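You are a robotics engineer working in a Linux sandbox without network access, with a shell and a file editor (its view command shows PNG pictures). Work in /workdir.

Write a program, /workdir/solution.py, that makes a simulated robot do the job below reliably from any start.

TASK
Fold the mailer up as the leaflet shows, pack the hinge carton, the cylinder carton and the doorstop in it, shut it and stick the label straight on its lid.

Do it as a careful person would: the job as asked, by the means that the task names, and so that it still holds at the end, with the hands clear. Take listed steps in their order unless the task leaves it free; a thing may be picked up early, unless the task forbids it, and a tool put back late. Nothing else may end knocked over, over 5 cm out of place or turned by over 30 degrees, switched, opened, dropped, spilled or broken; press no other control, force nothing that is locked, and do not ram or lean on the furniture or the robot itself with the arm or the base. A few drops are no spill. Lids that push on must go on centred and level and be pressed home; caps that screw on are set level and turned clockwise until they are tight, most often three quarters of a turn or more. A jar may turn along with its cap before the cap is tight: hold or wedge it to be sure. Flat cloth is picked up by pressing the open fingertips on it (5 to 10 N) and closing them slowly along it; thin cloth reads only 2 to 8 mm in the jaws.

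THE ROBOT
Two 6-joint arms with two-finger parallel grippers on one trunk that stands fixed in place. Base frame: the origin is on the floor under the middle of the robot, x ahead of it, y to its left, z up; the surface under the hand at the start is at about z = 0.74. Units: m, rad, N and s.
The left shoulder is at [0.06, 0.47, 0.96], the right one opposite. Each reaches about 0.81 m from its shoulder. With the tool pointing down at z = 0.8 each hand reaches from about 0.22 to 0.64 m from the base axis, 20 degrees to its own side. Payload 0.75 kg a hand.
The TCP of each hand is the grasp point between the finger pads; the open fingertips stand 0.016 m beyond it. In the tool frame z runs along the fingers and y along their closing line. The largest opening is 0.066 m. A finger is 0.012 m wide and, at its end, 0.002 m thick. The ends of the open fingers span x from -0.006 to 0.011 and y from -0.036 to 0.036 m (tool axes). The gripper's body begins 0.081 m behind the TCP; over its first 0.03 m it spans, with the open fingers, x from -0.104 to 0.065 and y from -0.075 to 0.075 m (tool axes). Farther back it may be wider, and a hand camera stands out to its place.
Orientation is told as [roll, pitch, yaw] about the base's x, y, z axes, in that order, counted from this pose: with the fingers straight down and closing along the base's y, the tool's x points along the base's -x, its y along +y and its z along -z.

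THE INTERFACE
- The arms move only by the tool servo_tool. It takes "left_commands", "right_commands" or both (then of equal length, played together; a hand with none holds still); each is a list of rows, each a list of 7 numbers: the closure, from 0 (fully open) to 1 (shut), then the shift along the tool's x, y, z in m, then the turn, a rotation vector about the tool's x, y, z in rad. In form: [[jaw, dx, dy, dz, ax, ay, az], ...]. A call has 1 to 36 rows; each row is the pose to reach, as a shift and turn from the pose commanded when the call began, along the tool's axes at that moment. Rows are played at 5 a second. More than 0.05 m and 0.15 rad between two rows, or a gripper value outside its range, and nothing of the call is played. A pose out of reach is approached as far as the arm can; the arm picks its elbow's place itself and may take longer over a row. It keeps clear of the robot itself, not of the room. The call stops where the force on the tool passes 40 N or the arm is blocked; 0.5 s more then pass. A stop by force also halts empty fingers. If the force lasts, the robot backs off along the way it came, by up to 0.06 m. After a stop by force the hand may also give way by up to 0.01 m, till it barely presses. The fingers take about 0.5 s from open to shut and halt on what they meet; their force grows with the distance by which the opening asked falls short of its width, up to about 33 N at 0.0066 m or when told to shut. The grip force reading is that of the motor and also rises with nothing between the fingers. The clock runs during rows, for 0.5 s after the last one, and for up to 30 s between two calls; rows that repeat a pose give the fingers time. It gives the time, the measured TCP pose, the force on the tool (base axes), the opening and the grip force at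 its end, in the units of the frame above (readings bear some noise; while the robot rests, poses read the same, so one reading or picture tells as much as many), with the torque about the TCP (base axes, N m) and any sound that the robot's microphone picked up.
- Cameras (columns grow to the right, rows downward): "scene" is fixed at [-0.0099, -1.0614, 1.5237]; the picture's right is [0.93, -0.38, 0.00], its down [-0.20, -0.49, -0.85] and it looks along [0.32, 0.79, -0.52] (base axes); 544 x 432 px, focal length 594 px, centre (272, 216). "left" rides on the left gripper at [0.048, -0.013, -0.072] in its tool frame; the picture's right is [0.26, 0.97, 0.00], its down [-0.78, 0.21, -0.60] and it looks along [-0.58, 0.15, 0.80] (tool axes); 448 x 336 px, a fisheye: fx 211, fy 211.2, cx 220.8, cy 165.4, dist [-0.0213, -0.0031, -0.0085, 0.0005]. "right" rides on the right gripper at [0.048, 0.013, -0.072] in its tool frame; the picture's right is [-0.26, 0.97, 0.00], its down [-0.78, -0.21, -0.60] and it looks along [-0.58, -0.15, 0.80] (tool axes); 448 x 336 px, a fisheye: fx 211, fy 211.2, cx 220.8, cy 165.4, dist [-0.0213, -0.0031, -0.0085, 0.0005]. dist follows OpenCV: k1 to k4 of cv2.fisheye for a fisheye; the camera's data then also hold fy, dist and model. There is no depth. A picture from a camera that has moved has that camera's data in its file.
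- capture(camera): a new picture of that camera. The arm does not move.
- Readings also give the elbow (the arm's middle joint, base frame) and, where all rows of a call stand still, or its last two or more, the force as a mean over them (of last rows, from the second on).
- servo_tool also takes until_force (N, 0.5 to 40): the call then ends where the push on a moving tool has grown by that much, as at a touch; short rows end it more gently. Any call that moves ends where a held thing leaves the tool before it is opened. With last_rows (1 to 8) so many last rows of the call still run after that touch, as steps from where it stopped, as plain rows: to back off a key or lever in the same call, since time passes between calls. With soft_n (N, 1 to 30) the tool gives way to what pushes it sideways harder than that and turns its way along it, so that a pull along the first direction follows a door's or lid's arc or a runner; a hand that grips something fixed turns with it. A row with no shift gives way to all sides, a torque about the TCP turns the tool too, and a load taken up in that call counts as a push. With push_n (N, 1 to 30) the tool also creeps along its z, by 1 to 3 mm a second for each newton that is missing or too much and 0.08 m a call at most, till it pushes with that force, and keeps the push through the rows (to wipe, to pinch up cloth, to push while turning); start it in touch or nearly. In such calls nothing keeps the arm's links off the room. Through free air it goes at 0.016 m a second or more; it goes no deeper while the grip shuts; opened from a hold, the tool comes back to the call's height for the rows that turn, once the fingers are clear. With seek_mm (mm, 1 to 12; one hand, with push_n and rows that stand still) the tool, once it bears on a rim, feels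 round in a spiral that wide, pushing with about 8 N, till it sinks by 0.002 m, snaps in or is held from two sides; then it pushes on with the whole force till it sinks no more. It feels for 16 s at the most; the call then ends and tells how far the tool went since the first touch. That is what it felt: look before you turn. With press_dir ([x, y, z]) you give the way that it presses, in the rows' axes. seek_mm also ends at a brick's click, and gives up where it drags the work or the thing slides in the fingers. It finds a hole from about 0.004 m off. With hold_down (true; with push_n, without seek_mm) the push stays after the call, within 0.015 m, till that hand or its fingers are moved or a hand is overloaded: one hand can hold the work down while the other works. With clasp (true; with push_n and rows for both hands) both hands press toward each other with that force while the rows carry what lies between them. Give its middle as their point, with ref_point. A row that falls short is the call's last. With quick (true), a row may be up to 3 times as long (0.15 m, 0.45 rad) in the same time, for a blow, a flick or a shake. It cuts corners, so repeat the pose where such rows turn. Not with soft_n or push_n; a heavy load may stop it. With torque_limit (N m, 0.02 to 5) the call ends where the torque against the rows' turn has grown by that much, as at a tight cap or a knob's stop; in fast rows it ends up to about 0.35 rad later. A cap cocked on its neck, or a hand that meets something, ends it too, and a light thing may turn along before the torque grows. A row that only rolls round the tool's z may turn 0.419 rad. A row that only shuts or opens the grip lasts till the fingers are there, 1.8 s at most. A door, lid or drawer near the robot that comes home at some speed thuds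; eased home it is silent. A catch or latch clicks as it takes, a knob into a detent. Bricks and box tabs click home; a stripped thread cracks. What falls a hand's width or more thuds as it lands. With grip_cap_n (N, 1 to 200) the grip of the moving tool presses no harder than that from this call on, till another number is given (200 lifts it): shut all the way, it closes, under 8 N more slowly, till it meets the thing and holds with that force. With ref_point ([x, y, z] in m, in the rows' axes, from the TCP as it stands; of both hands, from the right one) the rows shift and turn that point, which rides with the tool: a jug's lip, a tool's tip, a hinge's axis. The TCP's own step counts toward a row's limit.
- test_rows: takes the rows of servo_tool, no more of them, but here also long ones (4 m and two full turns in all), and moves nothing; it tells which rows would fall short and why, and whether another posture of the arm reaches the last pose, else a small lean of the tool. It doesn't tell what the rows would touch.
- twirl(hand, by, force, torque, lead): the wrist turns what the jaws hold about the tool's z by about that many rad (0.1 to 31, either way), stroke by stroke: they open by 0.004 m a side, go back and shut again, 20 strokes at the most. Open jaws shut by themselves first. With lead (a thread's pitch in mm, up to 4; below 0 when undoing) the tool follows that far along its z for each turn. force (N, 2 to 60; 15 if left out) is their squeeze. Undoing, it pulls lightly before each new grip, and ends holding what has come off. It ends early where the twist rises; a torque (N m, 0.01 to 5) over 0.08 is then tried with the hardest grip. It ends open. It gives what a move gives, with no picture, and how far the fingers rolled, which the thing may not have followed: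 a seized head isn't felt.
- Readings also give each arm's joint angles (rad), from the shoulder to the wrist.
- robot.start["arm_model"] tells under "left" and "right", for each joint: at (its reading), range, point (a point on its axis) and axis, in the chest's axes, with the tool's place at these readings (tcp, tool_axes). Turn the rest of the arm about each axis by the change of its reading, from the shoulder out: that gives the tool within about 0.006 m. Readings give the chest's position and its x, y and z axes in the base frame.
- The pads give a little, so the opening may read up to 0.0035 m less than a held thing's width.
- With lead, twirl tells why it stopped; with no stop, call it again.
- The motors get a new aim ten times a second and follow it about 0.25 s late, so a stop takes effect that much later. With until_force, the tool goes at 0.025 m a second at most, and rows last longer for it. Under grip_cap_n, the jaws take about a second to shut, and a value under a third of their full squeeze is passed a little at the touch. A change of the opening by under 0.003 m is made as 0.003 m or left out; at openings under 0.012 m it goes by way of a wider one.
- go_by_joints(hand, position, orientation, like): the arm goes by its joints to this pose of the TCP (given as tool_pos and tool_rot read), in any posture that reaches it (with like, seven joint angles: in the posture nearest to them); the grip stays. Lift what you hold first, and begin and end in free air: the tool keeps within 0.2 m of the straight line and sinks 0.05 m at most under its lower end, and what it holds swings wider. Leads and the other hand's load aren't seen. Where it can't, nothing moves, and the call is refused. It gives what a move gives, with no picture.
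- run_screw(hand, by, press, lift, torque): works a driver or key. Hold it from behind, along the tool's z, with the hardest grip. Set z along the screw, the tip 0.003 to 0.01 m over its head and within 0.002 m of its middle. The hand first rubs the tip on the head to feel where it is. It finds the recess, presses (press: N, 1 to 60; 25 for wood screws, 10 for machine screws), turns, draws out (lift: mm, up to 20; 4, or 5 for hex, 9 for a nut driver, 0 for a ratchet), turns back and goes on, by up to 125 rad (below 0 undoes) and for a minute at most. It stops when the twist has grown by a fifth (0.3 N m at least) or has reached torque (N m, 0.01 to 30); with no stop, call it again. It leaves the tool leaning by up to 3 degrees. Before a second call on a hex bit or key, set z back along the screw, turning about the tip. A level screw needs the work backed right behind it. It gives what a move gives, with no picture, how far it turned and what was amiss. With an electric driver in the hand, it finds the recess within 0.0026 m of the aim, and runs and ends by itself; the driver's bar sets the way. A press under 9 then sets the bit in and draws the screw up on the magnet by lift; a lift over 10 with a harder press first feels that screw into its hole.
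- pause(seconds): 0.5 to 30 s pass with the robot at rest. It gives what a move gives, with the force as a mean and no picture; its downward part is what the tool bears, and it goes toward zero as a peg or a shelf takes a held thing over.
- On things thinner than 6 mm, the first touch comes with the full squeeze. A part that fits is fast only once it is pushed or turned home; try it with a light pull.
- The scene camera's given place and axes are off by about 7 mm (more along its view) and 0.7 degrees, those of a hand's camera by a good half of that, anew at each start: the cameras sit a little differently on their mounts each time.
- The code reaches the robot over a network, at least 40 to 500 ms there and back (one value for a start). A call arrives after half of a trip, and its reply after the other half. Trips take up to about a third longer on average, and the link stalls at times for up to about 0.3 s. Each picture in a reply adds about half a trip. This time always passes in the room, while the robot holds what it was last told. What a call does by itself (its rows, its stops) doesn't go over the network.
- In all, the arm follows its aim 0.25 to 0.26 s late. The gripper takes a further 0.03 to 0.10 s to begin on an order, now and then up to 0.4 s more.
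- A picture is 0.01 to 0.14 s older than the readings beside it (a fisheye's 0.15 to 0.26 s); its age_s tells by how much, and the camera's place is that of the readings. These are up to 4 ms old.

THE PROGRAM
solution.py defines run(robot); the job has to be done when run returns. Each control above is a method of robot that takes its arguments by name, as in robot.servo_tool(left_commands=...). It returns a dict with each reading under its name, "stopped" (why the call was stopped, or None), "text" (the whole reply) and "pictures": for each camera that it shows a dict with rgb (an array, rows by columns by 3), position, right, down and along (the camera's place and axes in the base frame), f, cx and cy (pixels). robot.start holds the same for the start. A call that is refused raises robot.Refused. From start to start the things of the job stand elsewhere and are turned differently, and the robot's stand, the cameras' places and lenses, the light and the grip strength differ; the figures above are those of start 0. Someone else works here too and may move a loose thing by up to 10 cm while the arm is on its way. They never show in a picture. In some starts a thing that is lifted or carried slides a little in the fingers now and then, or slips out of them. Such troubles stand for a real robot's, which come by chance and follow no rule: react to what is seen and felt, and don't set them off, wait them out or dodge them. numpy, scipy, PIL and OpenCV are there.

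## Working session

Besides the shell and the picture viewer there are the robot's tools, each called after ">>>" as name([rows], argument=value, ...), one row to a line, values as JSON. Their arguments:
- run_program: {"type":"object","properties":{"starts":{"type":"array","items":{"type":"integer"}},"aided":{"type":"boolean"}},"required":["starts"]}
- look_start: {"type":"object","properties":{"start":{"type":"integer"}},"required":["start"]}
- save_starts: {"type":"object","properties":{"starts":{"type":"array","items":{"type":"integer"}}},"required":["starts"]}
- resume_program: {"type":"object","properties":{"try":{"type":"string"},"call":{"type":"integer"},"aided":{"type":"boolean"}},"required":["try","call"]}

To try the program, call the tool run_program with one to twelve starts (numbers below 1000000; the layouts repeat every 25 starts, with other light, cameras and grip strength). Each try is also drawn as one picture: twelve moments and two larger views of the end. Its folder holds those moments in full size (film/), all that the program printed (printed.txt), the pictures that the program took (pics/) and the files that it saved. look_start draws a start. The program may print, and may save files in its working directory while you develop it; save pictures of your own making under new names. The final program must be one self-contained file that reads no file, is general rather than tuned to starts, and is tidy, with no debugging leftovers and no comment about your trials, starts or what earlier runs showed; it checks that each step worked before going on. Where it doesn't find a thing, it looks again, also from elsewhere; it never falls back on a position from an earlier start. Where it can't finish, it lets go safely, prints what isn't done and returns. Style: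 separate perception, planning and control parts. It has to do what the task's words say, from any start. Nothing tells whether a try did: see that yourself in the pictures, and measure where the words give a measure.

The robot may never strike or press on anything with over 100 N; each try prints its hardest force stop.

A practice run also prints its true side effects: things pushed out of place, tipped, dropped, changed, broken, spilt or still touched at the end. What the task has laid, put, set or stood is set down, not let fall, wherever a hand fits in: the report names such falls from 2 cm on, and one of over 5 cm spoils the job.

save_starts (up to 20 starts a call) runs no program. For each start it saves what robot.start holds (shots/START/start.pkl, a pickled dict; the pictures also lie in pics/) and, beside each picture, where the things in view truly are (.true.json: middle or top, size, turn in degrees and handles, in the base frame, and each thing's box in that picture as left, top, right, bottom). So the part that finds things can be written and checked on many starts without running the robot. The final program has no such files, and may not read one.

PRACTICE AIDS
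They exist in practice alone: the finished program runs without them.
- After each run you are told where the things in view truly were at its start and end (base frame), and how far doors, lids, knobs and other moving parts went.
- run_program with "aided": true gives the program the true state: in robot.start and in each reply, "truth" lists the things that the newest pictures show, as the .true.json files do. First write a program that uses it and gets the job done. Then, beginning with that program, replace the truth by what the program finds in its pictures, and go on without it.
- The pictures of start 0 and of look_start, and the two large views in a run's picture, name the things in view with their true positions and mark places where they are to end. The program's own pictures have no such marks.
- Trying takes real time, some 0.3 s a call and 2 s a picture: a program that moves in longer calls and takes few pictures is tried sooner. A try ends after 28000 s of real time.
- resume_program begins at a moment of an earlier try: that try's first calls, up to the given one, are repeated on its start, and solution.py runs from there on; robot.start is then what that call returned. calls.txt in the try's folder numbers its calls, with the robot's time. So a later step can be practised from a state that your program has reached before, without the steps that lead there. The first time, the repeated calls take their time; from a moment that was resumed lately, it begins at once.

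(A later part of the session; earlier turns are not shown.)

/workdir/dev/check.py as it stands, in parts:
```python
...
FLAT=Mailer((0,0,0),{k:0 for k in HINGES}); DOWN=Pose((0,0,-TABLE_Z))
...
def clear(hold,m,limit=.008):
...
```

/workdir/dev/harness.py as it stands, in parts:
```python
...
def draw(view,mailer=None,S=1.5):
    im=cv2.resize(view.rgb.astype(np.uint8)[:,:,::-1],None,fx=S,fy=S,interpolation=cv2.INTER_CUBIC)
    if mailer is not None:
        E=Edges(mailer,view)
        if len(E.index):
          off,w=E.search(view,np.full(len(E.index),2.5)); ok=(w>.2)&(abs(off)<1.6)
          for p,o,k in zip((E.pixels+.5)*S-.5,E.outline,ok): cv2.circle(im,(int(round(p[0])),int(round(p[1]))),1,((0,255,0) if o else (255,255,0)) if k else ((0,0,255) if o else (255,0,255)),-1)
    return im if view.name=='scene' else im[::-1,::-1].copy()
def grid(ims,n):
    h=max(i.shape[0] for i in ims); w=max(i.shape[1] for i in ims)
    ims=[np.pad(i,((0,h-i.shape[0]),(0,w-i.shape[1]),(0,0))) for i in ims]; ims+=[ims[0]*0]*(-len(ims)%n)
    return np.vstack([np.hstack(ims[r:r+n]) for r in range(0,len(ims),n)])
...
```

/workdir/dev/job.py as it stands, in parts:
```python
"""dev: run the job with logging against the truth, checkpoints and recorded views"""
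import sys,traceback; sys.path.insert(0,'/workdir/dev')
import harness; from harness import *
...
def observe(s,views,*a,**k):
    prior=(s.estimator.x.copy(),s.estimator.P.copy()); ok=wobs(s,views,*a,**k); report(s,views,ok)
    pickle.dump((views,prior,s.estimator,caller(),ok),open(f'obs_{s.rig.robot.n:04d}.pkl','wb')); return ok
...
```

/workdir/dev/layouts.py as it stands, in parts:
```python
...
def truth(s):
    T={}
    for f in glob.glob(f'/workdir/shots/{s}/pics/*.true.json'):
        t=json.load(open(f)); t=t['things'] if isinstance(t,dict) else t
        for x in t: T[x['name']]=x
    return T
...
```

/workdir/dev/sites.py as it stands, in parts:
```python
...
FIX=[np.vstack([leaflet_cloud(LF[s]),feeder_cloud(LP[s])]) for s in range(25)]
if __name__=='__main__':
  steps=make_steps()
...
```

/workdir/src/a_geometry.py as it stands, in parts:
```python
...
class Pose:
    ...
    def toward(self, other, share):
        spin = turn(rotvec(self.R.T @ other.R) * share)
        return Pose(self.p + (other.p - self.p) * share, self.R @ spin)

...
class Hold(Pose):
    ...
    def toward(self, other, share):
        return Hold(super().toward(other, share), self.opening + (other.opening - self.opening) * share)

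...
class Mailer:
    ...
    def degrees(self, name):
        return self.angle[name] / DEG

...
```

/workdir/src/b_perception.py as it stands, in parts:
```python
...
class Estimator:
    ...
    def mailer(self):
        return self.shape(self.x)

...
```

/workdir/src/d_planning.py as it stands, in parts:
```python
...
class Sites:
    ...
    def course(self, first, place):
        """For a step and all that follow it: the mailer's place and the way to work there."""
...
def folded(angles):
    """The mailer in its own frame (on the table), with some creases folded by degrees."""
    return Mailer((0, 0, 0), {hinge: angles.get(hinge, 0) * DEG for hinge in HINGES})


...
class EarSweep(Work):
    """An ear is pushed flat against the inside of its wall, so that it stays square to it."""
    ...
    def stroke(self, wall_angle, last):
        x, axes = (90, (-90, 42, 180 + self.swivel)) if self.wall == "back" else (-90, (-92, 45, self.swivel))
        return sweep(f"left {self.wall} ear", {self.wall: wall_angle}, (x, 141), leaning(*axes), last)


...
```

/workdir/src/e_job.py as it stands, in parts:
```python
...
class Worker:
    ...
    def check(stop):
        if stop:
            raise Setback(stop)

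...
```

```bash
cd /workdir; grep -v '^    [0-9]' runs/069_start13/log.txt | cut -c1-220
```

```text
== 0 find everything call 0 t=0 real 0
  fit hinge carton 0.83 [309. 350. -28.] d[3. 1. 0.] z0.749 t0
  fit cylinder carton 0.80 [440. 292. -54.] d[ 4.  0. -1.] z0.75 t0
  fit doorstop 0.88 [593. 300.   0.] d[ 6. -1.  0.] z0.75 t0
  fit label 0.82 [ 531. -293.  -12.] d[ 1.  2. -0.] z0.815 t0
== 1 fold the back wall call 21 t=34 real 43
  fit cylinder carton 0.93 [439. 292. -53.] d[ 3. -0. -0.] z0.75 t0
  fit hinge carton 0.92 [309. 348. -29.] d[ 3. -1. -1.] z0.749 t0
  [57] drag:325<prepare:310 lr 0.76 0.81 [356.   0.  -2.] d[ 2.  2. -1.]
  [63] drag:336<prepare:310 lr 0.66 0.69 [362.  76.  -0.] d[ 2.  2. -0.]
  [67] drag:325<prepare:310 lr 0.72 0.69 [362.  76.  -0.] d[ 2.  2. -0.]
  [73] drag:336<prepare:310 lr 0.70 0.67 [362.  82.   0.] d[ 2.  2. -1.]
  [77] drag:325<prepare:310 lr 0.71 0.72 [361.  82.   0.] d[ 1.  2. -1.]
  [83] drag:336<prepare:310 lr 0.70 0.70 [360.  84.   1.] d[ 2.  2. -0.]
  [87] drag:325<prepare:310 lr 0.72 0.75 [360.  84.   1.] d[ 2.  2. -0.]
  [93] drag:336<prepare:310 lr 0.69 0.70 [360.  84.   1.] d[ 2.  2. -0.]
  [97] drag:325<prepare:310 lr 0.73 0.71 [360.  84.   1.] d[ 2.  2. -0.]
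  [103] drag:336<prepare:310 lr 0.71 0.72 [360.  84.   0.] d[ 2.  2. -1.]
  [107] drag:325<prepare:310 lr 0.72 0.72 [359.  84.   0.] d[ 1.  2. -1.]
  [113] drag:336<prepare:310 lr 0.70 0.74 [359.  84.   0.] d[ 2.  2. -1.]
  [117] drag:325<prepare:310 lr 0.73 0.74 [359.  84.   0.] d[ 2.  2. -1.]
  [123] drag:336<prepare:310 lr 0.67 0.69 [360.  84.   0.] d[ 2.  2. -1.]
  [127] drag:325<prepare:310 lr 0.73 0.74 [360.  84.   0.] d[ 2.  2. -1.]
  [133] drag:336<prepare:310 lr 0.69 0.72 [359.  84.   0.] d[ 2.  1. -1.]
fold the back wall: the mailer does not come to a place where the hands reach it
-- again fold the back wall
  [137] drag:325<prepare:310 lr 0.73 0.72 [359.  84.   0.] d[ 2.  1. -1.]
  [143] drag:336<prepare:310 lr 0.67 0.70 [359.  84.   0.] d[ 2.  1. -1.]
  [148] see:98<hold_down:368 r 0.89 [361.  84.   0.] d[ 4.  1. -1.]
    felt right -0.8
  [153] see:98<fold_wall:380 l 0.79 [361.  86.   0.] d[ 3.  1. -1.]
  [160] see:98<fold_wall:389 l 0.82 [363.  88.  -0.] d[ 2.  3. -0.] LbE=10
    felt left -0.4
  [176] inspect:128<changing:189 lr 0.66 0.71 [361.  91.   1.] d[ 2.  2. -0.] b=61? lid=3?
== 2 fold the front wall call 176 t=282 real 241
  [181] see:98<hold_down:368 r 0.91 [363.  90.   0.] d[ 4.  1. -1.] b=61? lid=3?
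    felt right 0.5
  [186] see:98<fold_wall:380 l 0.84 [362.  91.   1.] d[ 2.  0. -0.] b=61? lid=3?
  [193] see:98<fold_wall:389 l 0.83 [363.  92.   1.] d[ 3.  1. -0.] b=61? lid=3? LfE=11
    felt left -0.9
  [199] stopped in row 12 (left hand): the held thing left the tool; the commanded pose is now the measured one
  [210] inspect:128<changing:189 lr 0.70 0.67 [369.  95.  -1.] d[ 2.  2. -1.] f=65? b=59? LfE=-1
== 3 fold the left front ear call 210 t=358 real 309
  [215] see:98<hold_down:368 r 0.85 [371.  94.  -1.] d[ 4.  1. -1.] f=65? b=59? LfE=-1
    felt right -0.1
  [220] see:98<fold_ear:412 l LOST 0.43 [371.  94.  -1.] d[ 3. -1. -1.] f=65? b=59? LfE=-1
  [229] inspect:128<changing:189 lr LOST 0.60 0.55 [373.  97.  -1.] d[ 2.  2. -0.] f=62? b=59? LfE=89/84
  [235] inspect:128<changing:189 lr LOST 0.59 0.54 [373.  97.  -1.] d[2. 2. 0.] f=53? b=59? LfE=89/84
  [241] inspect:128<changing:189 lr 0.80 0.79 [373.  97.  -1.] d[ 2.  2. -0.] f=54? b=58? LfE=86
== 4 fold the left back ear call 241 t=414 real 347
  [246] see:98<hold_down:368 r 0.92 [375.  97.  -1.] d[ 4.  2. -0.] f=54? b=58? LfE=86
    felt right -0.8
  [252] see:98<fold_ear:412 l LOST 0.01 [375.  97.  -1.] d[ 3. -1. -1.] f=54? b=58? LfE=86?
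  [262] inspect:128<changing:189 lr 0.67 0.71 [374.  99.  -1.] d[ 2.  1. -1.] f=52? b=49? LfE=87/84 LbE=85
== 5 fold the right front ear call 262 t=470 real 387
  [267] see:98<hold_down:368 l 0.88 [375.  98.  -1.] d[ 3.  0. -1.] f=52? b=49? LfE=87/84 LbE=85
    felt left 1.3
  [272] see:98<fold_ear:412 r 0.61 [374.  99.  -1.] d[ 2.  2. -1.] f=52? b=49? LfE=87/84 LbE=85
  [281] inspect:128<changing:189 lr 0.70 0.74 [374.  99.  -1.] d[ 2.  1. -1.] f=51? b=47? LfE=88/84 LbE=85 RfE=91/85
== 6 fold the right back ear call 281 t=507 real 412
  [286] see:98<hold_down:368 l 0.82 [375.  98.  -1.] d[ 3.  0. -1.] f=51? b=47? LfE=88/84 LbE=85 RfE=91/85
    felt left -0.3
  [291] see:98<fold_ear:412 r LOST 0.48 [375.  98.  -1.] d[ 2.  0. -1.] f=51? b=47? LfE=88/84 LbE=85 RfE=91?
  [300] inspect:128<changing:189 lr LOST 0.49 0.47 [368. 101.  -3.] d[ 2.  2. -1.] f=51? b=50? LfE=87/84 LbE=85 RfE=91/84 RbE=30/26
  [306] inspect:128<changing:189 lr LOST 0.57 0.53 [367. 101.  -3.] d[ 1.  2. -1.] f=51? b=58? LfE=87/84 LbE=86 RfE=90/84 RbE=30/26
  [312] inspect:128<changing:189 lr 0.75 0.80 [368. 102.  -3.] d[ 2.  3. -1.] f=53? b=62? LfE=86/84 LbE=86 RfE=89/84 RbE=25
-- again fold the right back ear
  [317] see:98<hold_down:368 l 0.91 [368. 100.  -3.] d[ 2.  1. -1.] f=53? b=62? LfE=86/84 LbE=86 RfE=89/84 RbE=25?
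    felt left -0.4
  [323] see:98<fold_ear:412 r 0.56 [368.  49.  -4.] d[  2. -50.  -2.] f=53? b=62? LfE=86/84 LbE=86 RfE=89? RbE=25
fold the right back ear: the mailer has moved
== end FAILED at fold the right back ear call 327 t=604 real 482
```

```bash
cd /workdir; sed -n 1,60p runs/069_start13/log.txt | cut -c1-200; echo ...; tail -42 runs/069_start13/log.txt | cut -c1-200; ls runs/069_start13/film
```

```text
== 0 find everything call 0 t=0 real 0
  fit hinge carton 0.83 [309. 350. -28.] d[3. 1. 0.] z0.749 t0
  fit cylinder carton 0.80 [440. 292. -54.] d[ 4.  0. -1.] z0.75 t0
  fit doorstop 0.88 [593. 300.   0.] d[ 6. -1.  0.] z0.75 t0
  fit label 0.82 [ 531. -293.  -12.] d[ 1.  2. -0.] z0.815 t0
== 1 fold the back wall call 21 t=34 real 43
  fit cylinder carton 0.93 [439. 292. -53.] d[ 3. -0. -0.] z0.75 t0
    29 pick:262<clear_way:300 l at[ 73. 293.   4.] off[-1. -1. -0.] o41.4 Fz7
    30 pick:263<clear_way:300 l at[ 72. 294.  36.] off[-2.  0. -4.] o41.4 Fz-7
    36 put:278<park:291 l at[173. 399.   6.] off[ 1. -1.  2.] o41.4 Fz2
    37 put:280<park:291 l at[172. 400.   6.] off[-0.  0. -1.] o49.6 Fz-1
    38 put:281<park:291 l at[172. 400.  62.] off[-0.  0. -3.] o49.6 Fz-6
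  fit hinge carton 0.92 [309. 348. -29.] d[ 3. -1. -1.] z0.749 t0
    46 pick:262<clear_way:300 l at[-56. 346.   5.] off[ 1. -0.  0.] o51.5 Fz3
    47 pick:263<clear_way:300 l at[-58. 347.  37.] off[-1.  1. -3.] o51.5 Fz-8
    51 put:278<park:291 l at[-54. 438.   6.] off[ 0. -0.  1.] o51.5 Fz4
    52 put:280<park:291 l at[-56. 438.   6.] off[-2. -0. -1.] o59.5 Fz-6
    53 put:281<park:291 l at[-54. 438.  64.] off[ 0. -0. -1.] o59.5 Fz-7
  [57] drag:325<prepare:310 lr 0.76 0.81 [356.   0.  -2.] d[ 2.  2. -1.]
    59 drag:330<prepare:310 lr at[  0. 125.   4.] off[ 0. -0.  8.] o65.9 Fz16
    60 drag:331<prepare:310 lr at[ -3. 205.   5.] off[ 4. -4.  7.] o65.5 Fz4
  [63] drag:336<prepare:310 lr 0.66 0.69 [362.  76.  -0.] d[ 2.  2. -0.]
  [67] drag:325<prepare:310 lr 0.72 0.69 [362.  76.  -0.] d[ 2.  2. -0.]
    69 drag:330<prepare:310 lr at[  0. 124.   5.] off[ 0. -1.  7.] o65.2 Fz17
    70 drag:331<prepare:310 lr at[ -3. 130.   5.] off[ 5. -4.  7.] o65.9 Fz2
  [73] drag:336<prepare:310 lr 0.70 0.67 [362.  82.   0.] d[ 2.  2. -1.]
  [77] drag:325<prepare:310 lr 0.71 0.72 [361.  82.   0.] d[ 1.  2. -1.]
    79 drag:330<prepare:310 lr at[  2. 124.   4.] off[ 2. -1.  6.] o65.9 Fz15
    80 drag:331<prepare:310 lr at[ -1. 127.   4.] off[ 5. -2.  6.] o65.9 Fz2
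  [83] drag:336<prepare:310 lr 0.70 0.70 [360.  84.   1.] d[ 2.  2. -0.]
  [87] drag:325<prepare:310 lr 0.72 0.75 [360.  84.   1.] d[ 2.  2. -0.]
    89 drag:330<prepare:310 lr at[  0. 125.   4.] off[ 0. -0.  6.] o65.5 Fz16
    90 drag:331<prepare:310 lr at[  0. 125.   4.] off[ 4. -1.  6.] o65.9 Fz5
  [93] drag:336<prepare:310 lr 0.69 0.70 [360.  84.   1.] d[ 2.  2. -0.]
  [97] drag:325<prepare:310 lr 0.73 0.71 [360.  84.   1.] d[ 2.  2. -0.]
    99 drag:330<prepare:310 lr at[  1. 125.   4.] off[1. 0. 6.] o65.9 Fz14
    100 drag:331<prepare:310 lr at[  1. 125.   4.] off[ 5. -1.  6.] o65.9 Fz4
  [103] drag:336<prepare:310 lr 0.71 0.72 [360.  84.   0.] d[ 2.  2. -1.]
  [107] drag:325<prepare:310 lr 0.72 0.72 [359.  84.   0.] d[ 1.  2. -1.]
    109 drag:330<prepare:310 lr at[  1. 124.   4.] off[ 1. -1.  6.] o65.9 Fz13
    110 drag:331<prepare:310 lr at[  1. 125.   4.] off[ 4. -1.  6.] o65.9 Fz5
  [113] drag:336<prepare:310 lr 0.70 0.74 [359.  84.   0.] d[ 2.  2. -1.]
  [117] drag:325<prepare:310 lr 0.73 0.74 [359.  84.   0.] d[ 2.  2. -1.]
    119 drag:330<prepare:310 lr at[  1. 124.   4.] off[ 1. -1.  6.] o65.9 Fz15
    120 drag:331<prepare:310 lr at[  1. 124.   5.] off[ 5. -2.  7.] o65.9 Fz8
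  [123] drag:336<prepare:310 lr 0.67 0.69 [360.  84.   0.] d[ 2.  2. -1.]
  [127] drag:325<prepare:310 lr 0.73 0.74 [360.  84.   0.] d[ 2.  2. -1.]
    129 drag:330<prepare:310 lr at[  0. 126.   4.] off[0. 1. 6.] o65.9 Fz16
    130 drag:331<prepare:310 lr at[  0. 126.   4.] off[4. 0. 6.] o65.9 Fz6
  [133] drag:336<prepare:310 lr 0.69 0.72 [359.  84.   0.] d[ 2.  1. -1.]
fold the back wall: the mailer does not come to a place where the hands reach it
-- again fold the back wall
  [137] drag:325<prepare:310 lr 0.73 0.72 [359.  84.   0.] d[ 2.  1. -1.]
    139 drag:330<prepare:310 lr at[  1. 125.   4.] off[ 1. -0.  6.] o65.9 Fz15
    140 drag:331<prepare:310 lr at[  0. 125.   4.] off[ 4. -1.  6.] o65.9 Fz6
  [143] drag:336<prepare:310 lr 0.67 0.70 [359.  84.   0.] d[ 2.  1. -1.]
  [148] see:98<hold_down:368 r 0.89 [361.  84.   0.] d[ 4.  1. -1.]
    149 hold_down:369<fold_wall:378 r at[   0. -212.   16.] off[0. 0. 3.] o65.9 Fz3
    150 hold_down:370<fold_wall:378 r at[   2. -210.    4.] off[2. 2. 8.] o65.9 Fz11
    felt right -0.8
...
  [235] inspect:128<changing:189 lr LOST 0.59 0.54 [373.  97.  -1.] d[2. 2. 0.] f=53? b=59? LfE=89/84
  [241] inspect:128<changing:189 lr 0.80 0.79 [373.  97.  -1.] d[ 2.  2. -0.] f=54? b=58? LfE=86
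== 4 fold the left back ear call 241 t=414 real 347
  [246] see:98<hold_down:368 r 0.92 [375.  97.  -1.] d[ 4.  2. -0.] f=54? b=58? LfE=86
    247 hold_down:369<fold_ear:408 r at[   0. -199.   15.] off[0. 0. 2.] o65.9 Fz4
    248 hold_down:370<fold_ear:408 r at[   0. -199.    4.] off[0. 1. 8.] o65.9 Fz16
    felt right -0.8
    249 hold_down:372<fold_ear:408 r at[  -0. -199.    2.] off[-0.  1.  8.] o65.9 Fz16
  [252] see:98<fold_ear:412 l LOST 0.01 [375.  97.  -1.] d[ 3. -1. -1.] f=54? b=58? LfE=86?
    255 fold_ear:417 r at[  -1. -200.   63.] off[-1. -0. -2.] o65.9 Fz-5
  [262] inspect:128<changing:189 lr 0.67 0.71 [374.  99.  -1.] d[ 2.  1. -1.] f=52? b=49? LfE=87/84 LbE=85
== 5 fold the right front ear call 262 t=470 real 387
  [267] see:98<hold_down:368 l 0.88 [375.  98.  -1.] d[ 3.  0. -1.] f=52? b=49? LfE=87/84 LbE=85
    268 hold_down:369<fold_ear:408 l at[  1. 200.  15.] off[0. 0. 2.] o65.9 Fz4
    269 hold_down:370<fold_ear:408 l at[ -1. 201.   2.] off[-1.  1.  3.] o65.9 Fz17
    felt left 1.3
    270 hold_down:372<fold_ear:408 l at[  0. 200.   3.] off[0. 0. 5.] o65.9 Fz21
  [272] see:98<fold_ear:412 r 0.61 [374.  99.  -1.] d[ 2.  2. -1.] f=52? b=49? LfE=87/84 LbE=85
    275 fold_ear:417 l at[ -0. 198.  66.] off[ 1. -1. -2.] o65.9 Fz-6
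  [281] inspect:128<changing:189 lr 0.70 0.74 [374.  99.  -1.] d[ 2.  1. -1.] f=51? b=47? LfE=88/84 LbE=85 RfE=91/85
== 6 fold the right back ear call 281 t=507 real 412
  [286] see:98<hold_down:368 l 0.82 [375.  98.  -1.] d[ 3.  0. -1.] f=51? b=47? LfE=88/84 LbE=85 RfE=91/85
    287 hold_down:369<fold_ear:408 l at[ -1. 199.  13.] off[-1. -1.  0.] o65.9 Fz4
    288 hold_down:370<fold_ear:408 l at[ -1. 200.   3.] off[-1. -0.  4.] o65.7 Fz17
    felt left -0.3
    289 hold_down:372<fold_ear:408 l at[ -1. 200.   3.] off[-1. -0.  5.] o65.7 Fz21
  [291] see:98<fold_ear:412 r LOST 0.48 [375.  98.  -1.] d[ 2.  0. -1.] f=51? b=47? LfE=88/84 LbE=85 RfE=91?
    294 fold_ear:417 l at[  1. 200.  66.] off[ 1.  0. -2.] o65.9 Fz-6
  [300] inspect:128<changing:189 lr LOST 0.49 0.47 [368. 101.  -3.] d[ 2.  2. -1.] f=51? b=50? LfE=87/84 LbE=85 RfE=91/84 RbE=30/26
  [306] inspect:128<changing:189 lr LOST 0.57 0.53 [367. 101.  -3.] d[ 1.  2. -1.] f=51? b=58? LfE=87/84 LbE=86 RfE=90/84 RbE=30/26
  [312] inspect:128<changing:189 lr 0.75 0.80 [368. 102.  -3.] d[ 2.  3. -1.] f=53? b=62? LfE=86/84 LbE=86 RfE=89/84 RbE=25
-- again fold the right back ear
  [317] see:98<hold_down:368 l 0.91 [368. 100.  -3.] d[ 2.  1. -1.] f=53? b=62? LfE=86/84 LbE=86 RfE=89/84 RbE=25?
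    318 hold_down:369<fold_ear:408 l at[ -1. 199.  15.] off[-1. -1.  2.] o65.9 Fz4
    319 hold_down:370<fold_ear:408 l at[ -1. 199.   3.] off[-1. -1.  5.] o65.9 Fz16
    felt left -0.4
    320 hold_down:372<fold_ear:408 l at[ -2. 200.   2.] off[-2. -0.  4.] o65.9 Fz19
  [323] see:98<fold_ear:412 r 0.56 [368.  49.  -4.] d[  2. -50.  -2.] f=53? b=62? LfE=86/84 LbE=86 RfE=89? RbE=25
fold the right back ear: the mailer has moved
    324 let_go:76 l at[-10. 250.   3.] off[-1. -1.  5.] o65.9 Fz23
    326 let_go:76 r at[ 109. -121.   40.] off[-1. -1. -2.] o16.0 Fz-1
== end FAILED at fold the right back ear call 327 t=604 real 482
00_0s.png
01_27s.png
02_62s.png
03_93s.png
04_118s.png
05_148s.png
06_186s.png
07_242s.png
08_310s.png
09_407s.png
10_509s.png
11_604s.png
```

View /workdir/runs/069_start13/film.png

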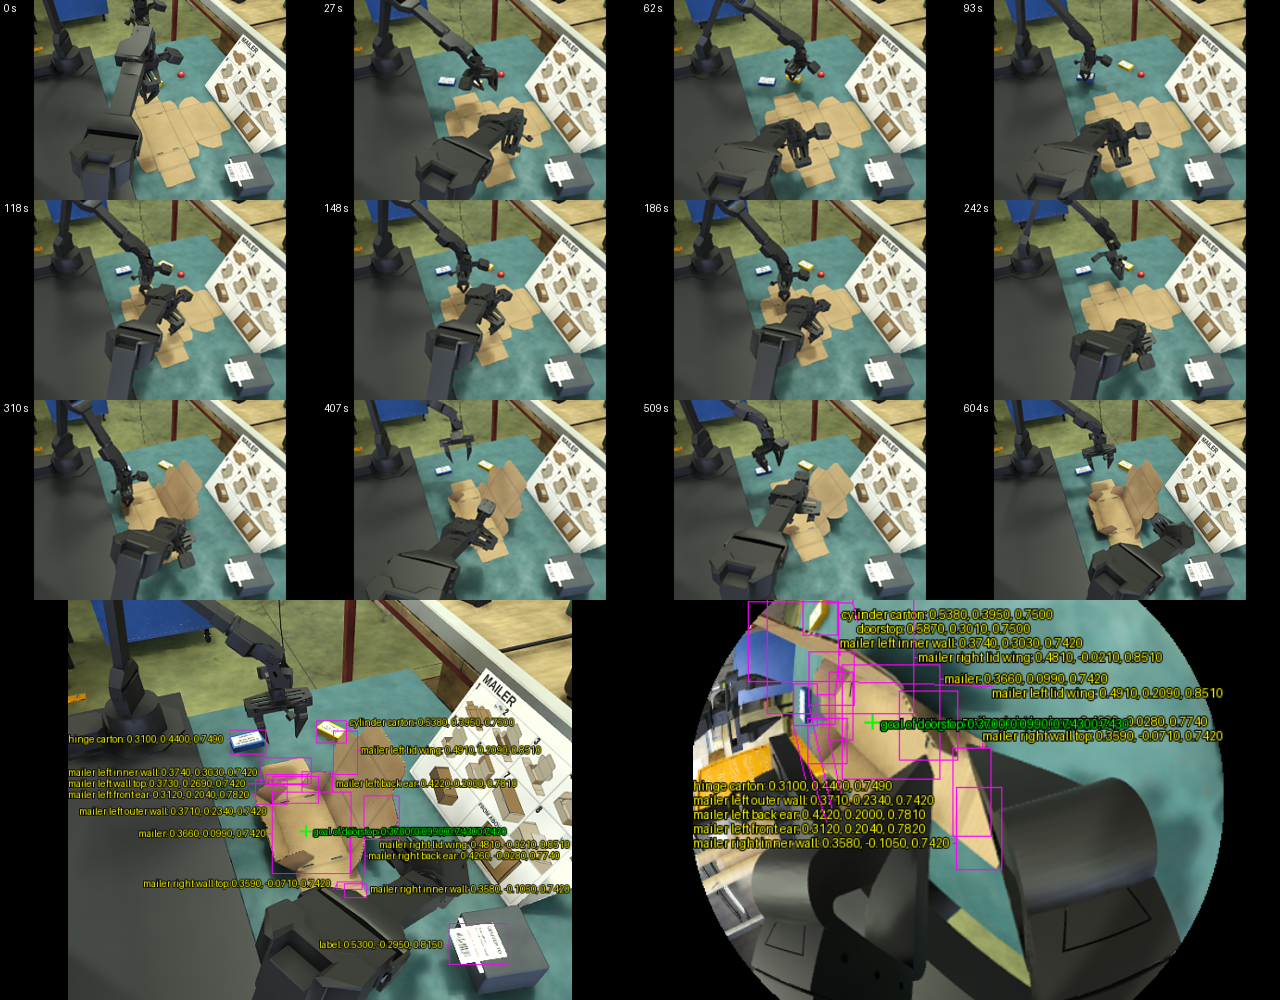

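```bash
cd /workdir; cat > dev/obs.py <<'E'
"""dev: show recorded observations.  obs.py run n n n ..."""
import sys; sys.path.insert(0,'/workdir/dev')
from harness import *
def load(run,n): return pickle.load(open(glob.glob(f'/workdir/runs/{run}*/obs_{int(n):04d}.pkl')[0],'rb'))
if __name__=='__main__':
    ims=[]
    for n in sys.argv[2:]:
        views,prior,est,who,ok=load(sys.argv[1],n)
        for v in views:
            if not ok:
                est.x,est.P=prior[0].copy(),prior[1].copy()
            sh=est.observe(v)
            im=draw(v,est.mailer,1.4); cv2.putText(im,f'{n} {v.name} {sh:.2f}',(5,20),0,.6,(0,255,255),2); ims.append(im)
    cv2.imwrite('/tmp/o.png',grid(ims,2 if len(ims)<5 else 3))
E
python3 dev/obs.py 069_start13 229 281 300; python3 - <<'E'
import sys; sys.path.insert(0,'/workdir/dev')
from obs import *
views,prior,est,who,ok=load('069_start13',281)
for k,v in views[0].truth.items(): print(k,{a:b for a,b in v.items() if a not in('name','box')})
E
```

```text
mailer {'centre': [0.372, 0.098, 0.741], 'size': [0.206, 0.123, 0.003], 'yaw': -90.0, 'tilt': 0, 'foot_top_z': [0.74, 0.743]}
hinge carton {'centre': [0.31, 0.44, 0.749], 'size': [0.085, 0.052, 0.018], 'yaw': -180.0, 'tilt': 0, 'foot_top_z': [0.74, 0.758]}
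inside {'top': [0.376, 0.098, 0.743], 'size': [0.162, 0.096], 'yaw': -90.0}
cylinder carton {'centre': [0.538, 0.395, 0.75], 'size': [0.075, 0.042, 0.02], 'yaw': 120.0, 'tilt': 0, 'foot_top_z': [0.74, 0.76]}
doorstop {'centre': [0.587, 0.301, 0.75], 'size': [0.038, 0.038, 0.02], 'yaw': -29.0, 'tilt': 0, 'foot_top_z': [0.74, 0.76]}
label {'centre': [0.53, -0.295, 0.815], 'size': [0.062, 0.08, 0.0], 'yaw': -102.0, 'tilt': 0, 'foot_top_z': [0.815, 0.816]}
right front ear {'centre': [0.314, -0.005, 0.782], 'handles': [[0.334, -0.007, 0.792]], 'moves': 'turns', 'axis': [-0.6, 0.0, 0.8], 'pivot': [0.291, -0.002, 0.767], 'now': 84.6, 'shut_open': [90.0, 0.0]}
right top {'centre': [0.372, -0.072, 0.742], 'moves': 'turns', 'axis': [-1.0, 0.0, 0.0], 'pivot': [0.372, -0.069, 0.742], 'now': -0.1, 'shut_open': [90.0, 0.0]}
right inner {'centre': [0.372, -0.106, 0.742], 'handles': [[0.372, -0.13, 0.742]], 'moves': 'turns', 'axis': [-1.0, 0.0, 0.0], 'pivot': [0.372, -0.075, 0.742], 'now': 0.1, 'shut_open': [90.0, 0.0]}
right outer {'centre': [0.372, -0.037, 0.742], 'moves': 'turns', 'axis': [-1.0, 0.0, 0.0], 'pivot': [0.372, -0.006, 0.741], 'now': 0.0, 'shut_open': [90.0, 0.0]}
left front ear {'centre': [0.315, 0.201, 0.782], 'handles': [[0.334, 0.203, 0.792]], 'moves': 'turns', 'axis': [0.6, 0.0, -0.8], 'pivot': [0.292, 0.198, 0.767], 'now': 83.8, 'shut_open': [90.0, 0.0]}
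right back ear {'centre': [0.454, -0.03, 0.764], 'handles': [[0.452, -0.052, 0.76]], 'moves': 'turns', 'axis': [-0.68, 0.0, -0.74], 'pivot': [0.456, -0.002, 0.765], 'now': -0.6, 'shut_open': [90.0, 0.0]}
left back ear {'centre': [0.434, 0.201, 0.782], 'handles': [[0.416, 0.203, 0.794]], 'moves': 'turns', 'axis': [0.68, 0.0, 0.74], 'pivot': [0.456, 0.197, 0.765], 'now': 83.6, 'shut_open': [90.0, 0.0]}
left top {'centre': [0.373, 0.268, 0.742], 'moves': 'turns', 'axis': [1.0, 0.0, 0.0], 'pivot': [0.373, 0.264, 0.742], 'now': -0.2, 'shut_open': [90.0, 0.0]}
left outer {'centre': [0.372, 0.233, 0.742], 'moves': 'turns', 'axis': [1.0, 0.0, 0.0], 'pivot': [0.372, 0.201, 0.741], 'now': 0.0, 'shut_open': [90.0, 0.0]}
left inner {'centre': [0.373, 0.302, 0.742], 'handles': [[0.373, 0.325, 0.742]], 'moves': 'turns', 'axis': [1.0, 0.0, 0.0], 'pivot': [0.373, 0.271, 0.742], 'now': 0.2, 'shut_open': [90.0, 0.0]}
```

View /tmp/o.png

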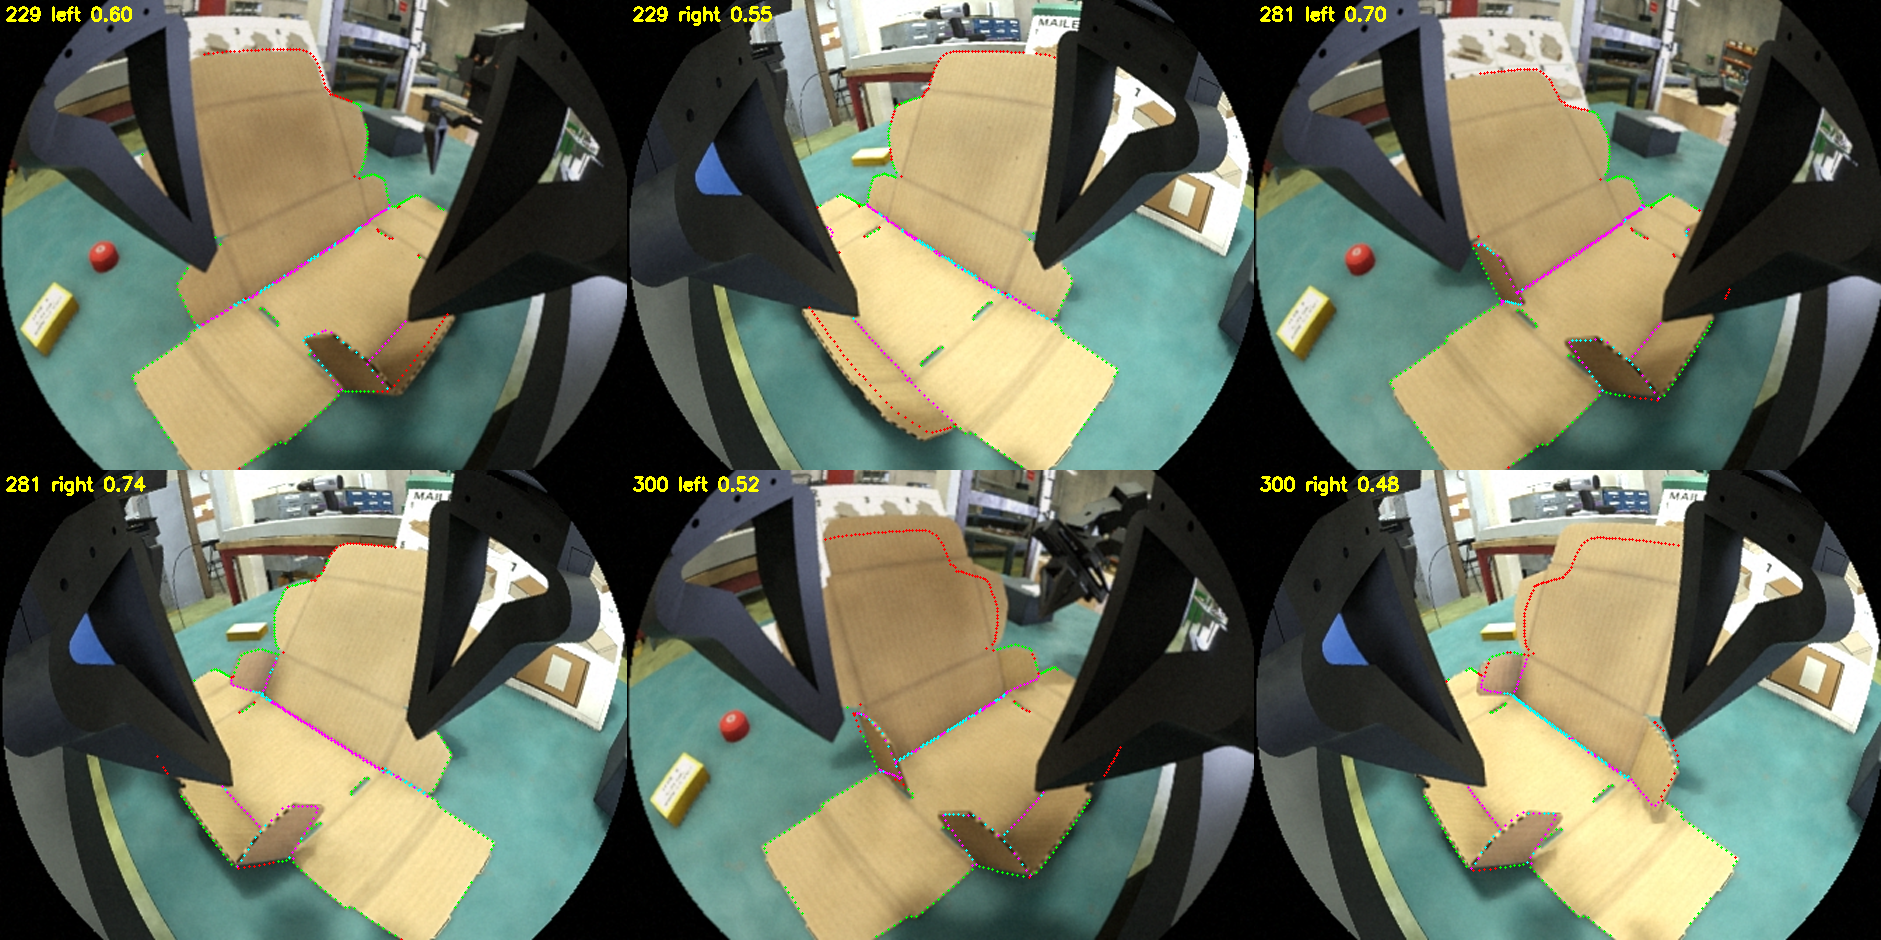

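```bash
cd /workdir; cat dev/check.py | head -70; python3 - <<'E'
import sys; sys.path.insert(0,'/workdir/dev')
from obs import *
job,n=pickle.load(open('runs/069_start13/ck_6.pkl','rb'))
c=job.sites.course('right back ear',job.mailer.place); w=c[0][1]; print(w.swivel)
job,n=pickle.load(open('runs/069_start13/ck_4.pkl','rb'))
c=job.sites.course('left back ear',job.mailer.place); w=c[0][1]; print(w.swivel)
E
```

```text
"""dev: clearance of planned holds (mailer frame) from panels, table, stand, other hand; reach; drawing"""
import sys; sys.path.insert(0,'/workdir/dev')
from harness import *
from layouts import Fake
from scipy.spatial import ConvexHull
FLAT=Mailer((0,0,0),{k:0 for k in HINGES}); DOWN=Pose((0,0,-TABLE_Z))
def panel_points(p):
    g=np.mgrid[-.13:.31:.002,-.24:.24:.002].reshape(2,-1).T
    g=g[p.outside_by(g)<=0]
    c=p.corners[:,:2]; e=np.vstack([np.linspace(a,b,int(np.linalg.norm(b-a)/.001)+2) for a,b in zip(c,np.roll(c,-1,0))])
    g=np.vstack([g,e]); return np.vstack([np.c_[g,np.zeros(len(g))],np.c_[g,np.full(len(g),CARD)]])
PTS={n:panel_points(p) for n,p in PANELS.items()}
PN=['f+','b+','f-','b-','body','neck','d405','eye']
def hulls(op): return [ConvexHull(p).equations for p in gripper_parts(op)]
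def clear(hold,m,limit=.008):
    out=[]; H=hulls(hold.opening); parts=gripper_parts(hold.opening)
    for n in PANELS:
        q=(hold.inverse()@DOWN@m.frame[n])(PTS[n]); best=[]
        for k,E in enumerate(H):
            lo,hi=parts[k].min(0)-limit,parts[k].max(0)+limit
            w=q[((q>lo)&(q<hi)).all(1)]
            if len(w):
                d=(w@E[:,:3].T+E[:,3]).max(1).min()
                if d<limit: best.append((d,PN[k]))
        out+=[f"{n.replace('left ','L').replace('right ','R')}:{k}{d*1e3:+.0f}" for d,k in sorted(best)[:2]]
    return out
def surface(hold):
    P=[]
    for p in gripper_parts(hold.opening):
        s=np.linspace(0,1,9)[:,None,None,None]; P.append((p[:,None]*s+p[None]*(1-s)).reshape(-1,3))
    return hold(np.vstack(P))
def between(a,b):
    q=a.inverse()(surface(b)); r=b.inverse()(surface(a))
    return min(min((w@E[:,:3].T+E[:,3]).max(1).min() for E in hulls(h.opening)) for w,h in((q,a),(r,b)))
RIG=Rig(Fake(21))
def report(hand,keys,place=(.37,0,0),other=None,q=None):
    B=on_table(place[0],place[1],place[2]*DEG); q=RIG.estimator.joints_for(hand,B@keys[0][0]) if q is None else q
    if q is None: print('NOIK at first'); q=RIG.arms[hand].q
    prev=RIG.estimator.tip(hand,q)
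    for hold,ang in keys:
        m=FLAT.folded(ang); g=B@hold; q0=q
        for s in np.linspace(0,1,12)[1:]:
            q1=RIG.estimator.joints_for(hand,Pose.toward(prev,g,s),q)
            if q1 is not None: q=q1
        prev=g
        S=surface(hold); W=B(S); low=W[W[:,2]<.86]
        body=hold(np.vstack(gripper_parts(hold.opening)[4:]))[:,2].min()
        print(f"{str(hold.p*1e3):22s} o{hold.opening*1e3:2.0f} z{S[:,2].min()*1e3:3.0f}/{body*1e3:3.0f} st{(low[:,0].min()-.175)*1e3 if len(low) else 999:4.0f}",
              'NOIK' if q1 is None else f"q3 {q[2]:.2f} q4 {q[3]:.1f} q5 {q[4]:.2f} q6 {q[5]:.1f}", f"oth{between(hold,other)*1e3:.0f}" if other is not None else '',*clear(hold,m))
    return q
def render(items,views=((200,25),(270,0),(180,0),(180,89)),S=1.0,size=420,centre=(0,60,70)):
    rows=[]
    for holds,ang in items:
        m=FLAT.folded(ang); ims=[]
        for az,el in views:
            d=np.array([np.cos(az*DEG)*np.cos(el*DEG),np.sin(az*DEG)*np.cos(el*DEG),np.sin(el*DEG)]); r=unit(np.cross(EZ,d)); u=np.cross(d,r)
            px=lambda P:np.round(np.c_[(P*1e3-centre)@r,-(P*1e3-centre)@u]*S+size/2).astype(np.int32)
            im=np.full((size,size,3),255,np.uint8); faces=[]
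            for n in PANELS: c=DOWN(m.corners(n)); faces.append((c.mean(0)@d-(1 if abs(c[:,2]).max()<.004 else 0),px(c),(110,170,215)))
            for h in holds:
                for p in gripper_parts(h.opening): c=h(p); faces.append((c.mean(0)@d,cv2.convexHull(px(c))[:,0],(120,120,120)))
            for _,c,col in sorted(faces,key=lambda f:f[0]):
                o=im.copy(); cv2.fillConvexPoly(o,c,col); im=cv2.addWeighted(im,.35,o,.65,0); cv2.polylines(im,[c],True,(0,0,0),1)
            ims.append(im)
        rows+=ims
    cv2.imwrite('/workdir/tmp/a.png',grid(rows,4))Traceback (most recent call last):
  File "<stdin>", line 4, in <module>
  File "/workdir/src/d_planning.py", line 183, in course
    steps = list(self.steps)[list(self.steps).index(first):]
                 ^^^^^^^^^^
AttributeError: 'Sites' object has no attribute 'steps'
```

```bash
cd /workdir; grep -v '^    [0-9f]' runs/069_start7/log.txt | cut -c1-200 | head -60
```

```text
== 0 find everything call 0 t=0 real 0
  fit hinge carton 0.63 [471. 400.  74.] d[ 0.  4. -2.] z0.749 t0
  fit cylinder carton 0.82 [510. 272. -72.] d[-1.  4.  0.] z0.75 t0
  fit doorstop 0.90 [328. 344.   0.] d[-1.  3. -0.] z0.75 t0
  fit label 0.92 [ 368. -391.   25.] d[4. 5. 0.] z0.815 t0
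== 1 fold the back wall call 21 t=31 real 43
  fit cylinder carton 0.94 [509. 272. -71.] d[-2.  4.  1.] z0.75 t0
  fit hinge carton 0.81 [470. 399.  76.] d[-1.  3. -0.] z0.749 t0
  [58] drag:325<prepare:310 lr 0.89 0.89 [297. -39.  16.] d[-0.  3.  1.]
  [64] drag:336<prepare:310 lr 0.93 0.85 [327.  19.  -3.] d[-0.  4.  0.]
  fit doorstop 0.87 [329. 343.   0.] d[-0.  2. -0.] z0.75 t0
  fit cylinder carton 0.92 [572. 305. 119.] d[ 0.  2. -0.] z0.75 t0
  [98] see:98<hold_down:368 r 0.89 [330.  17.  -3.] d[ 3.  2. -0.]
  [103] see:98<fold_wall:380 l 0.79 [328.  19.  -3.] d[1. 4. 0.]
  [110] see:98<fold_wall:389 l 0.77 [329.  21.  -3.] d[0. 5. 1.] LbE=9
  [127] inspect:128<changing:189 lr 0.70 0.78 [325.  22.  -2.] d[ 1.  4. -0.] b=60?
== 2 fold the front wall call 127 t=235 real 201
  [131] drag:325<prepare:310 lr 0.77 0.80 [324.  21.  -2.] d[ 0.  3. -0.] b=60?
  [137] drag:336<prepare:310 lr 0.62 0.82 [380.  60.  -6.] d[-0.  5.  0.] b=60?
  [142] see:98<hold_down:368 r 0.92 [382.  58.  -6.] d[2. 3. 0.] b=60?
  [147] see:98<fold_wall:380 l 0.75 [382.  60.  -5.] d[1. 4. 1.] b=60?
  [154] see:98<fold_wall:389 l 0.78 [382.  61.  -6.] d[1. 5. 0.] b=60? LfE=10
  [170] inspect:128<changing:189 lr 0.74 0.75 [388.  61.  -7.] d[-1.  5.  1.] f=64? b=55?
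== 3 fold the left front ear call 170 t=314 real 275
  [175] see:98<hold_down:368 r 0.83 [391.  58.  -8.] d[2. 2. 0.] f=64? b=55?
  [180] see:98<fold_ear:412 l 0.62 [391.  60.  -8.] d[2. 3. 0.] f=64? b=55?
  [189] inspect:128<changing:189 lr 0.71 0.63 [389.  61.  -8.] d[-1.  5.  0.] f=60? b=54? LfE=83/80
== 4 fold the left back ear call 189 t=348 real 299
  [194] see:98<hold_down:368 r 0.92 [390.  59.  -8.] d[-0.  3.  0.] f=60? b=54? LfE=83/80
  [200] see:98<fold_ear:412 l LOST 0.12 [390.  59.  -8.] d[-0.  2.  0.] f=60? b=54? LfE=83?
  [210] inspect:128<changing:189 lr 0.74 0.77 [389.  61.  -8.] d[-1.  4.  0.] f=53? b=46? LfE=82/79 LbE=85
== 5 fold the right front ear call 210 t=400 real 336
  [215] see:98<hold_down:368 l 0.81 [391.  60.  -8.] d[1. 3. 0.] f=53? b=46? LfE=82/79 LbE=85
  [220] see:98<fold_ear:412 r 0.60 [389.  61.  -7.] d[-1.  4.  1.] f=53? b=46? LfE=82/79 LbE=84
  [229] inspect:128<changing:189 lr 0.76 0.75 [391.  62.  -7.] d[-1.  4. -0.] f=50? b=46? LfE=83/79 LbE=84 RfE=86
== 6 fold the right back ear call 229 t=435 real 361
  [234] see:98<hold_down:368 l 0.82 [393.  61.  -7.] d[ 1.  3. -0.] f=50? b=46? LfE=83/79 LbE=84 RfE=86/84
  [240] see:98<fold_ear:412 r LOST 0.50 [393.  61.  -7.] d[ 1.  3. -0.] f=50? b=46? LfE=83/79 LbE=84 RfE=86?
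  [250] inspect:128<changing:189 lr 0.68 0.76 [393.  62.  -7.] d[-1.  4.  0.] f=50? b=44? LfE=83/79 LbE=84 RfE=87/84 RbE=88/84
== 7 roll the left side call 250 t=481 real 393
  [255] see:98<pinch_front:424 r 0.86 [392.  62.  -7.] d[-2.  4. -0.] f=50 b=44? LfE=83/79 LbE=84 RfE=87/84 RbE=88/84
  [260] see:98<roll_left_side:450 l 0.67 [400.  61.  -7.] d[-3.  5.  0.] f=87/82 b=44? LfE=83/79 LbE=84 RfE=87/84 RbE=87/84
  [272] inspect:128<roll_left_side:458 lr 0.74 0.79 [406.  59.  -8.] d[-1.  5.  0.] f=65 b=46? LfE=83/80 LbE=84 Lo=37 Ltop=0 RfE=86/84 RbE=85
  [274] see:98<roll_left_side:461 r LOST 0.32 [406.  59.  -8.] d[-1.  5.  0.] f=65? b=46? LfE=83/80 LbE=84? Lo=37? Ltop=0 RfE=86/84 RbE=85
  [276] see:98<pinch_front:424 l 0.85 [408.  58.  -7.] d[1. 4. 1.] f=65 b=46? LfE=83/80 LbE=84? Lo=37 Ltop=0 RfE=86/84 RbE=85
  [285] see:98<roll_left_side:469 l LOST 0.45 [408.  58.  -7.] d[-1.  1.  2.] f=86 b=86/92 LfE=83? LbE=84? Lo=25? RfE=86/83 RbE=85
  [288] stopped in row 15 (left hand): the held thing left the tool; the commanded pose is now the measured one
  [292] heard: click, click
  [300] inspect:128<roll_left_side:474 lr LOST 0.43 0.63 [405.  57.  -8.] d[-2.  4.  0.] f=90? b=92? lid=-4? LfE=90 LbE=90 Lo=90 Ltop=79 Li=98 RfE=85/82 RbE=86
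  [306] inspect:128<roll_left_side:474 lr LOST 0.36 0.55 [405.  58.  -8.] d[-2.  5.  0.] f=87? b=92? lid=-4? LfE=90 LbE=90 Lo=90 Ltop=79 Li=98 RfE=83 RbE=86
  [312] inspect:128<roll_left_side:474 lr LOST 0.52 0.67 [407.  57.  -8.] d[ 0.  4. -0.] f=85? b=92? lid=-2? LfE=89 LbE=90? Lo=88 Ltop=77/80 Li=97 RfE=83 RbE=86
roll the left side: the mailer is not to be made out
-- again roll the left side
  [317] see:98<pinch_front:424 r 0.85 [407.  58.  -8.] d[-0.  5. -0.] f=85 b=92 lid=-2 LfE=89 LbE=90? Lo=88? Ltop=77/80 Li=97? RfE=83 RbE=86
  [322] see:98<roll_left_side:450 l LOST 0.17 [407.  58.  -8.] d[2. 5. 1.] f=88 b=92 lid=-2? LfE=89? LbE=90? Lo=88 Ltop=77/80 Li=97 RfE=83 RbE=86
  [334] inspect:128<roll_left_side:458 lr LOST 0.19 0.53 [407.  58.  -8.] d[-2.  5.  0.] f=89 b=92? lid=-3 LfE=89 LbE=90 Lo=24/90! Ltop=78/80 Li=97 RfE=82 RbE=86
  [340] inspect:128<roll_left_side:458 lr LOST 0.22 0.57 [407.  57.  -8.] d[-2.  4.  0.] f=89? b=92? lid=-3? LfE=89 LbE=90 Lo=24/90! Ltop=78 Li=97 RfE=81 RbE=86
  [346] inspect:128<roll_left_side:458 lr LOST 0.30 0.66 [408.  56.  -8.] d[-1.  3. -0.] f=87? b=92? lid=-2? LfE=88 LbE=89? Lo=30/90! Ltop=77/80 Li=97 RfE=80 RbE=85
roll the left side: the mailer is not to be made out
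== end FAILED at roll the left side call 346 t=667 real 546
```

```bash
cd /workdir; sed -i 's/^from harness import \*/from job import */' dev/obs.py; python3 - <<'E'
import sys; sys.path.insert(0,'/workdir/dev')
from obs import *
import check
for run,k,name in (('069_start13',6,'right back ear'),('069_start13',4,'left back ear'),('069_start7',6,'right back ear'),('069_start21',6,'right back ear')):
    job,n=pickle.load(open(f'runs/{run}/ck_{k}.pkl','rb'))
    c=job.sites.course(name,job.mailer.place); w=c[0][1]; print(run,name,w.swivel,job.mailer.degrees('back'))
for sw in (0,-30,30):
    w=EarSweep('back','left',sw,200); there,back=w.stroke(39,164)
    print('swivel',sw)
    for h,e in zip([there[0],there[0].toward(there[1],.5),there[1],there[1].toward(there[2],.5)]+there[2:],[0,0,0,0]+list(np.linspace(10,164,7))):
        print(np.round(h.p*1e3),int(e),*check.clear(h,check.FLAT.folded({'back':47,'left back ear':e,'front':51,'left front ear':85})))
E
```

```text
069_start13 right back ear 30 47.30218051012498
069_start13 left back ear 0 58.08565964357676
069_start7 right back ear -30 46.138842958571495
069_start21 right back ear -30 46.600171049793715
swivel 0
[107. 174.  41.] 0
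[107. 158.  23.] 0 Lback ear:f++5 Lback ear:f-+8
[107. 141.   4.] 0 Lback ear:f+-5 Lback ear:f-+4
[ 98. 142.   9.] 0 Lback ear:f+-6 Lback ear:f-+0
[ 89. 143.  13.] 10 Lback ear:f+-5 Lback ear:f-+1
[ 75. 140.  30.] 35 Lback ear:f+-1 Lback ear:f-+5
[ 64. 127.  44.] 61 Lback ear:f++3 Lback ear:f-+6
[ 58. 107.  51.] 87 Lback ear:f++2 Lback ear:f-+3
[59. 88. 50.] 112 Lback ear:f+-0 Lback ear:f-+0
[64. 72. 43.] 138 Lback ear:f--1 Lback ear:f+-1 Lwing:eye+7
[74. 62. 31.] 164 back:f-+4 back:f++5 Lback ear:f--2 Lback ear:f+-2 Lwing:eye-3
swivel -30
[107. 174.  43.] 0
[107. 158.  24.] 0
[107. 141.   6.] 0 Lback ear:f+-1 Lwing:eye+7
[ 98. 142.   9.] 0 Lback ear:f+-5 Lback ear:f-+6
[ 89. 143.  13.] 10 Lback ear:f+-3 Lback ear:f-+7
[ 75. 140.  30.] 35 Lback ear:f++3
[ 64. 127.  44.] 61 Lback ear:f++6 Lback ear:f-+6
[ 58. 107.  51.] 87 Lback ear:f++0 Lback ear:f-+2
[59. 88. 50.] 112 Lback ear:f+-1 Lback ear:f--0
[64. 72. 43.] 138 Lback ear:f--1 Lback ear:f+-1
[74. 62. 31.] 164 back:f++5 back:f-+5 Lback ear:f--2 Lback ear:f+-1 Lwing:body+4 Lwing:eye+5
swivel 30
[107. 174.  43.] 0
[107. 158.  24.] 0 Lback ear:f++7 Lback ear:f-+7
[107. 141.   6.] 0 Lback ear:f+-3 Lback ear:f--1 Lwing:body+6
[ 98. 142.   9.] 0 Lback ear:f+-6 Lback ear:f--4
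[ 89. 143.  13.] 10 Lback ear:f+-6 Lback ear:f--3
[ 75. 140.  30.] 35 Lback ear:f+-3 Lback ear:f-+1
[ 64. 127.  44.] 61 Lback ear:f++1 Lback ear:f-+4
[ 58. 107.  51.] 87 Lback ear:f++0 Lback ear:f-+1
[59. 88. 50.] 112 Lback ear:f++0 Lback ear:f-+1
[64. 72. 43.] 138 Lback ear:f+-1 Lback ear:f--1
[74. 62. 31.] 164 back:f++5 back:f-+5 Lback ear:f+-2 Lback ear:f--2 Lwing:eye-1
```

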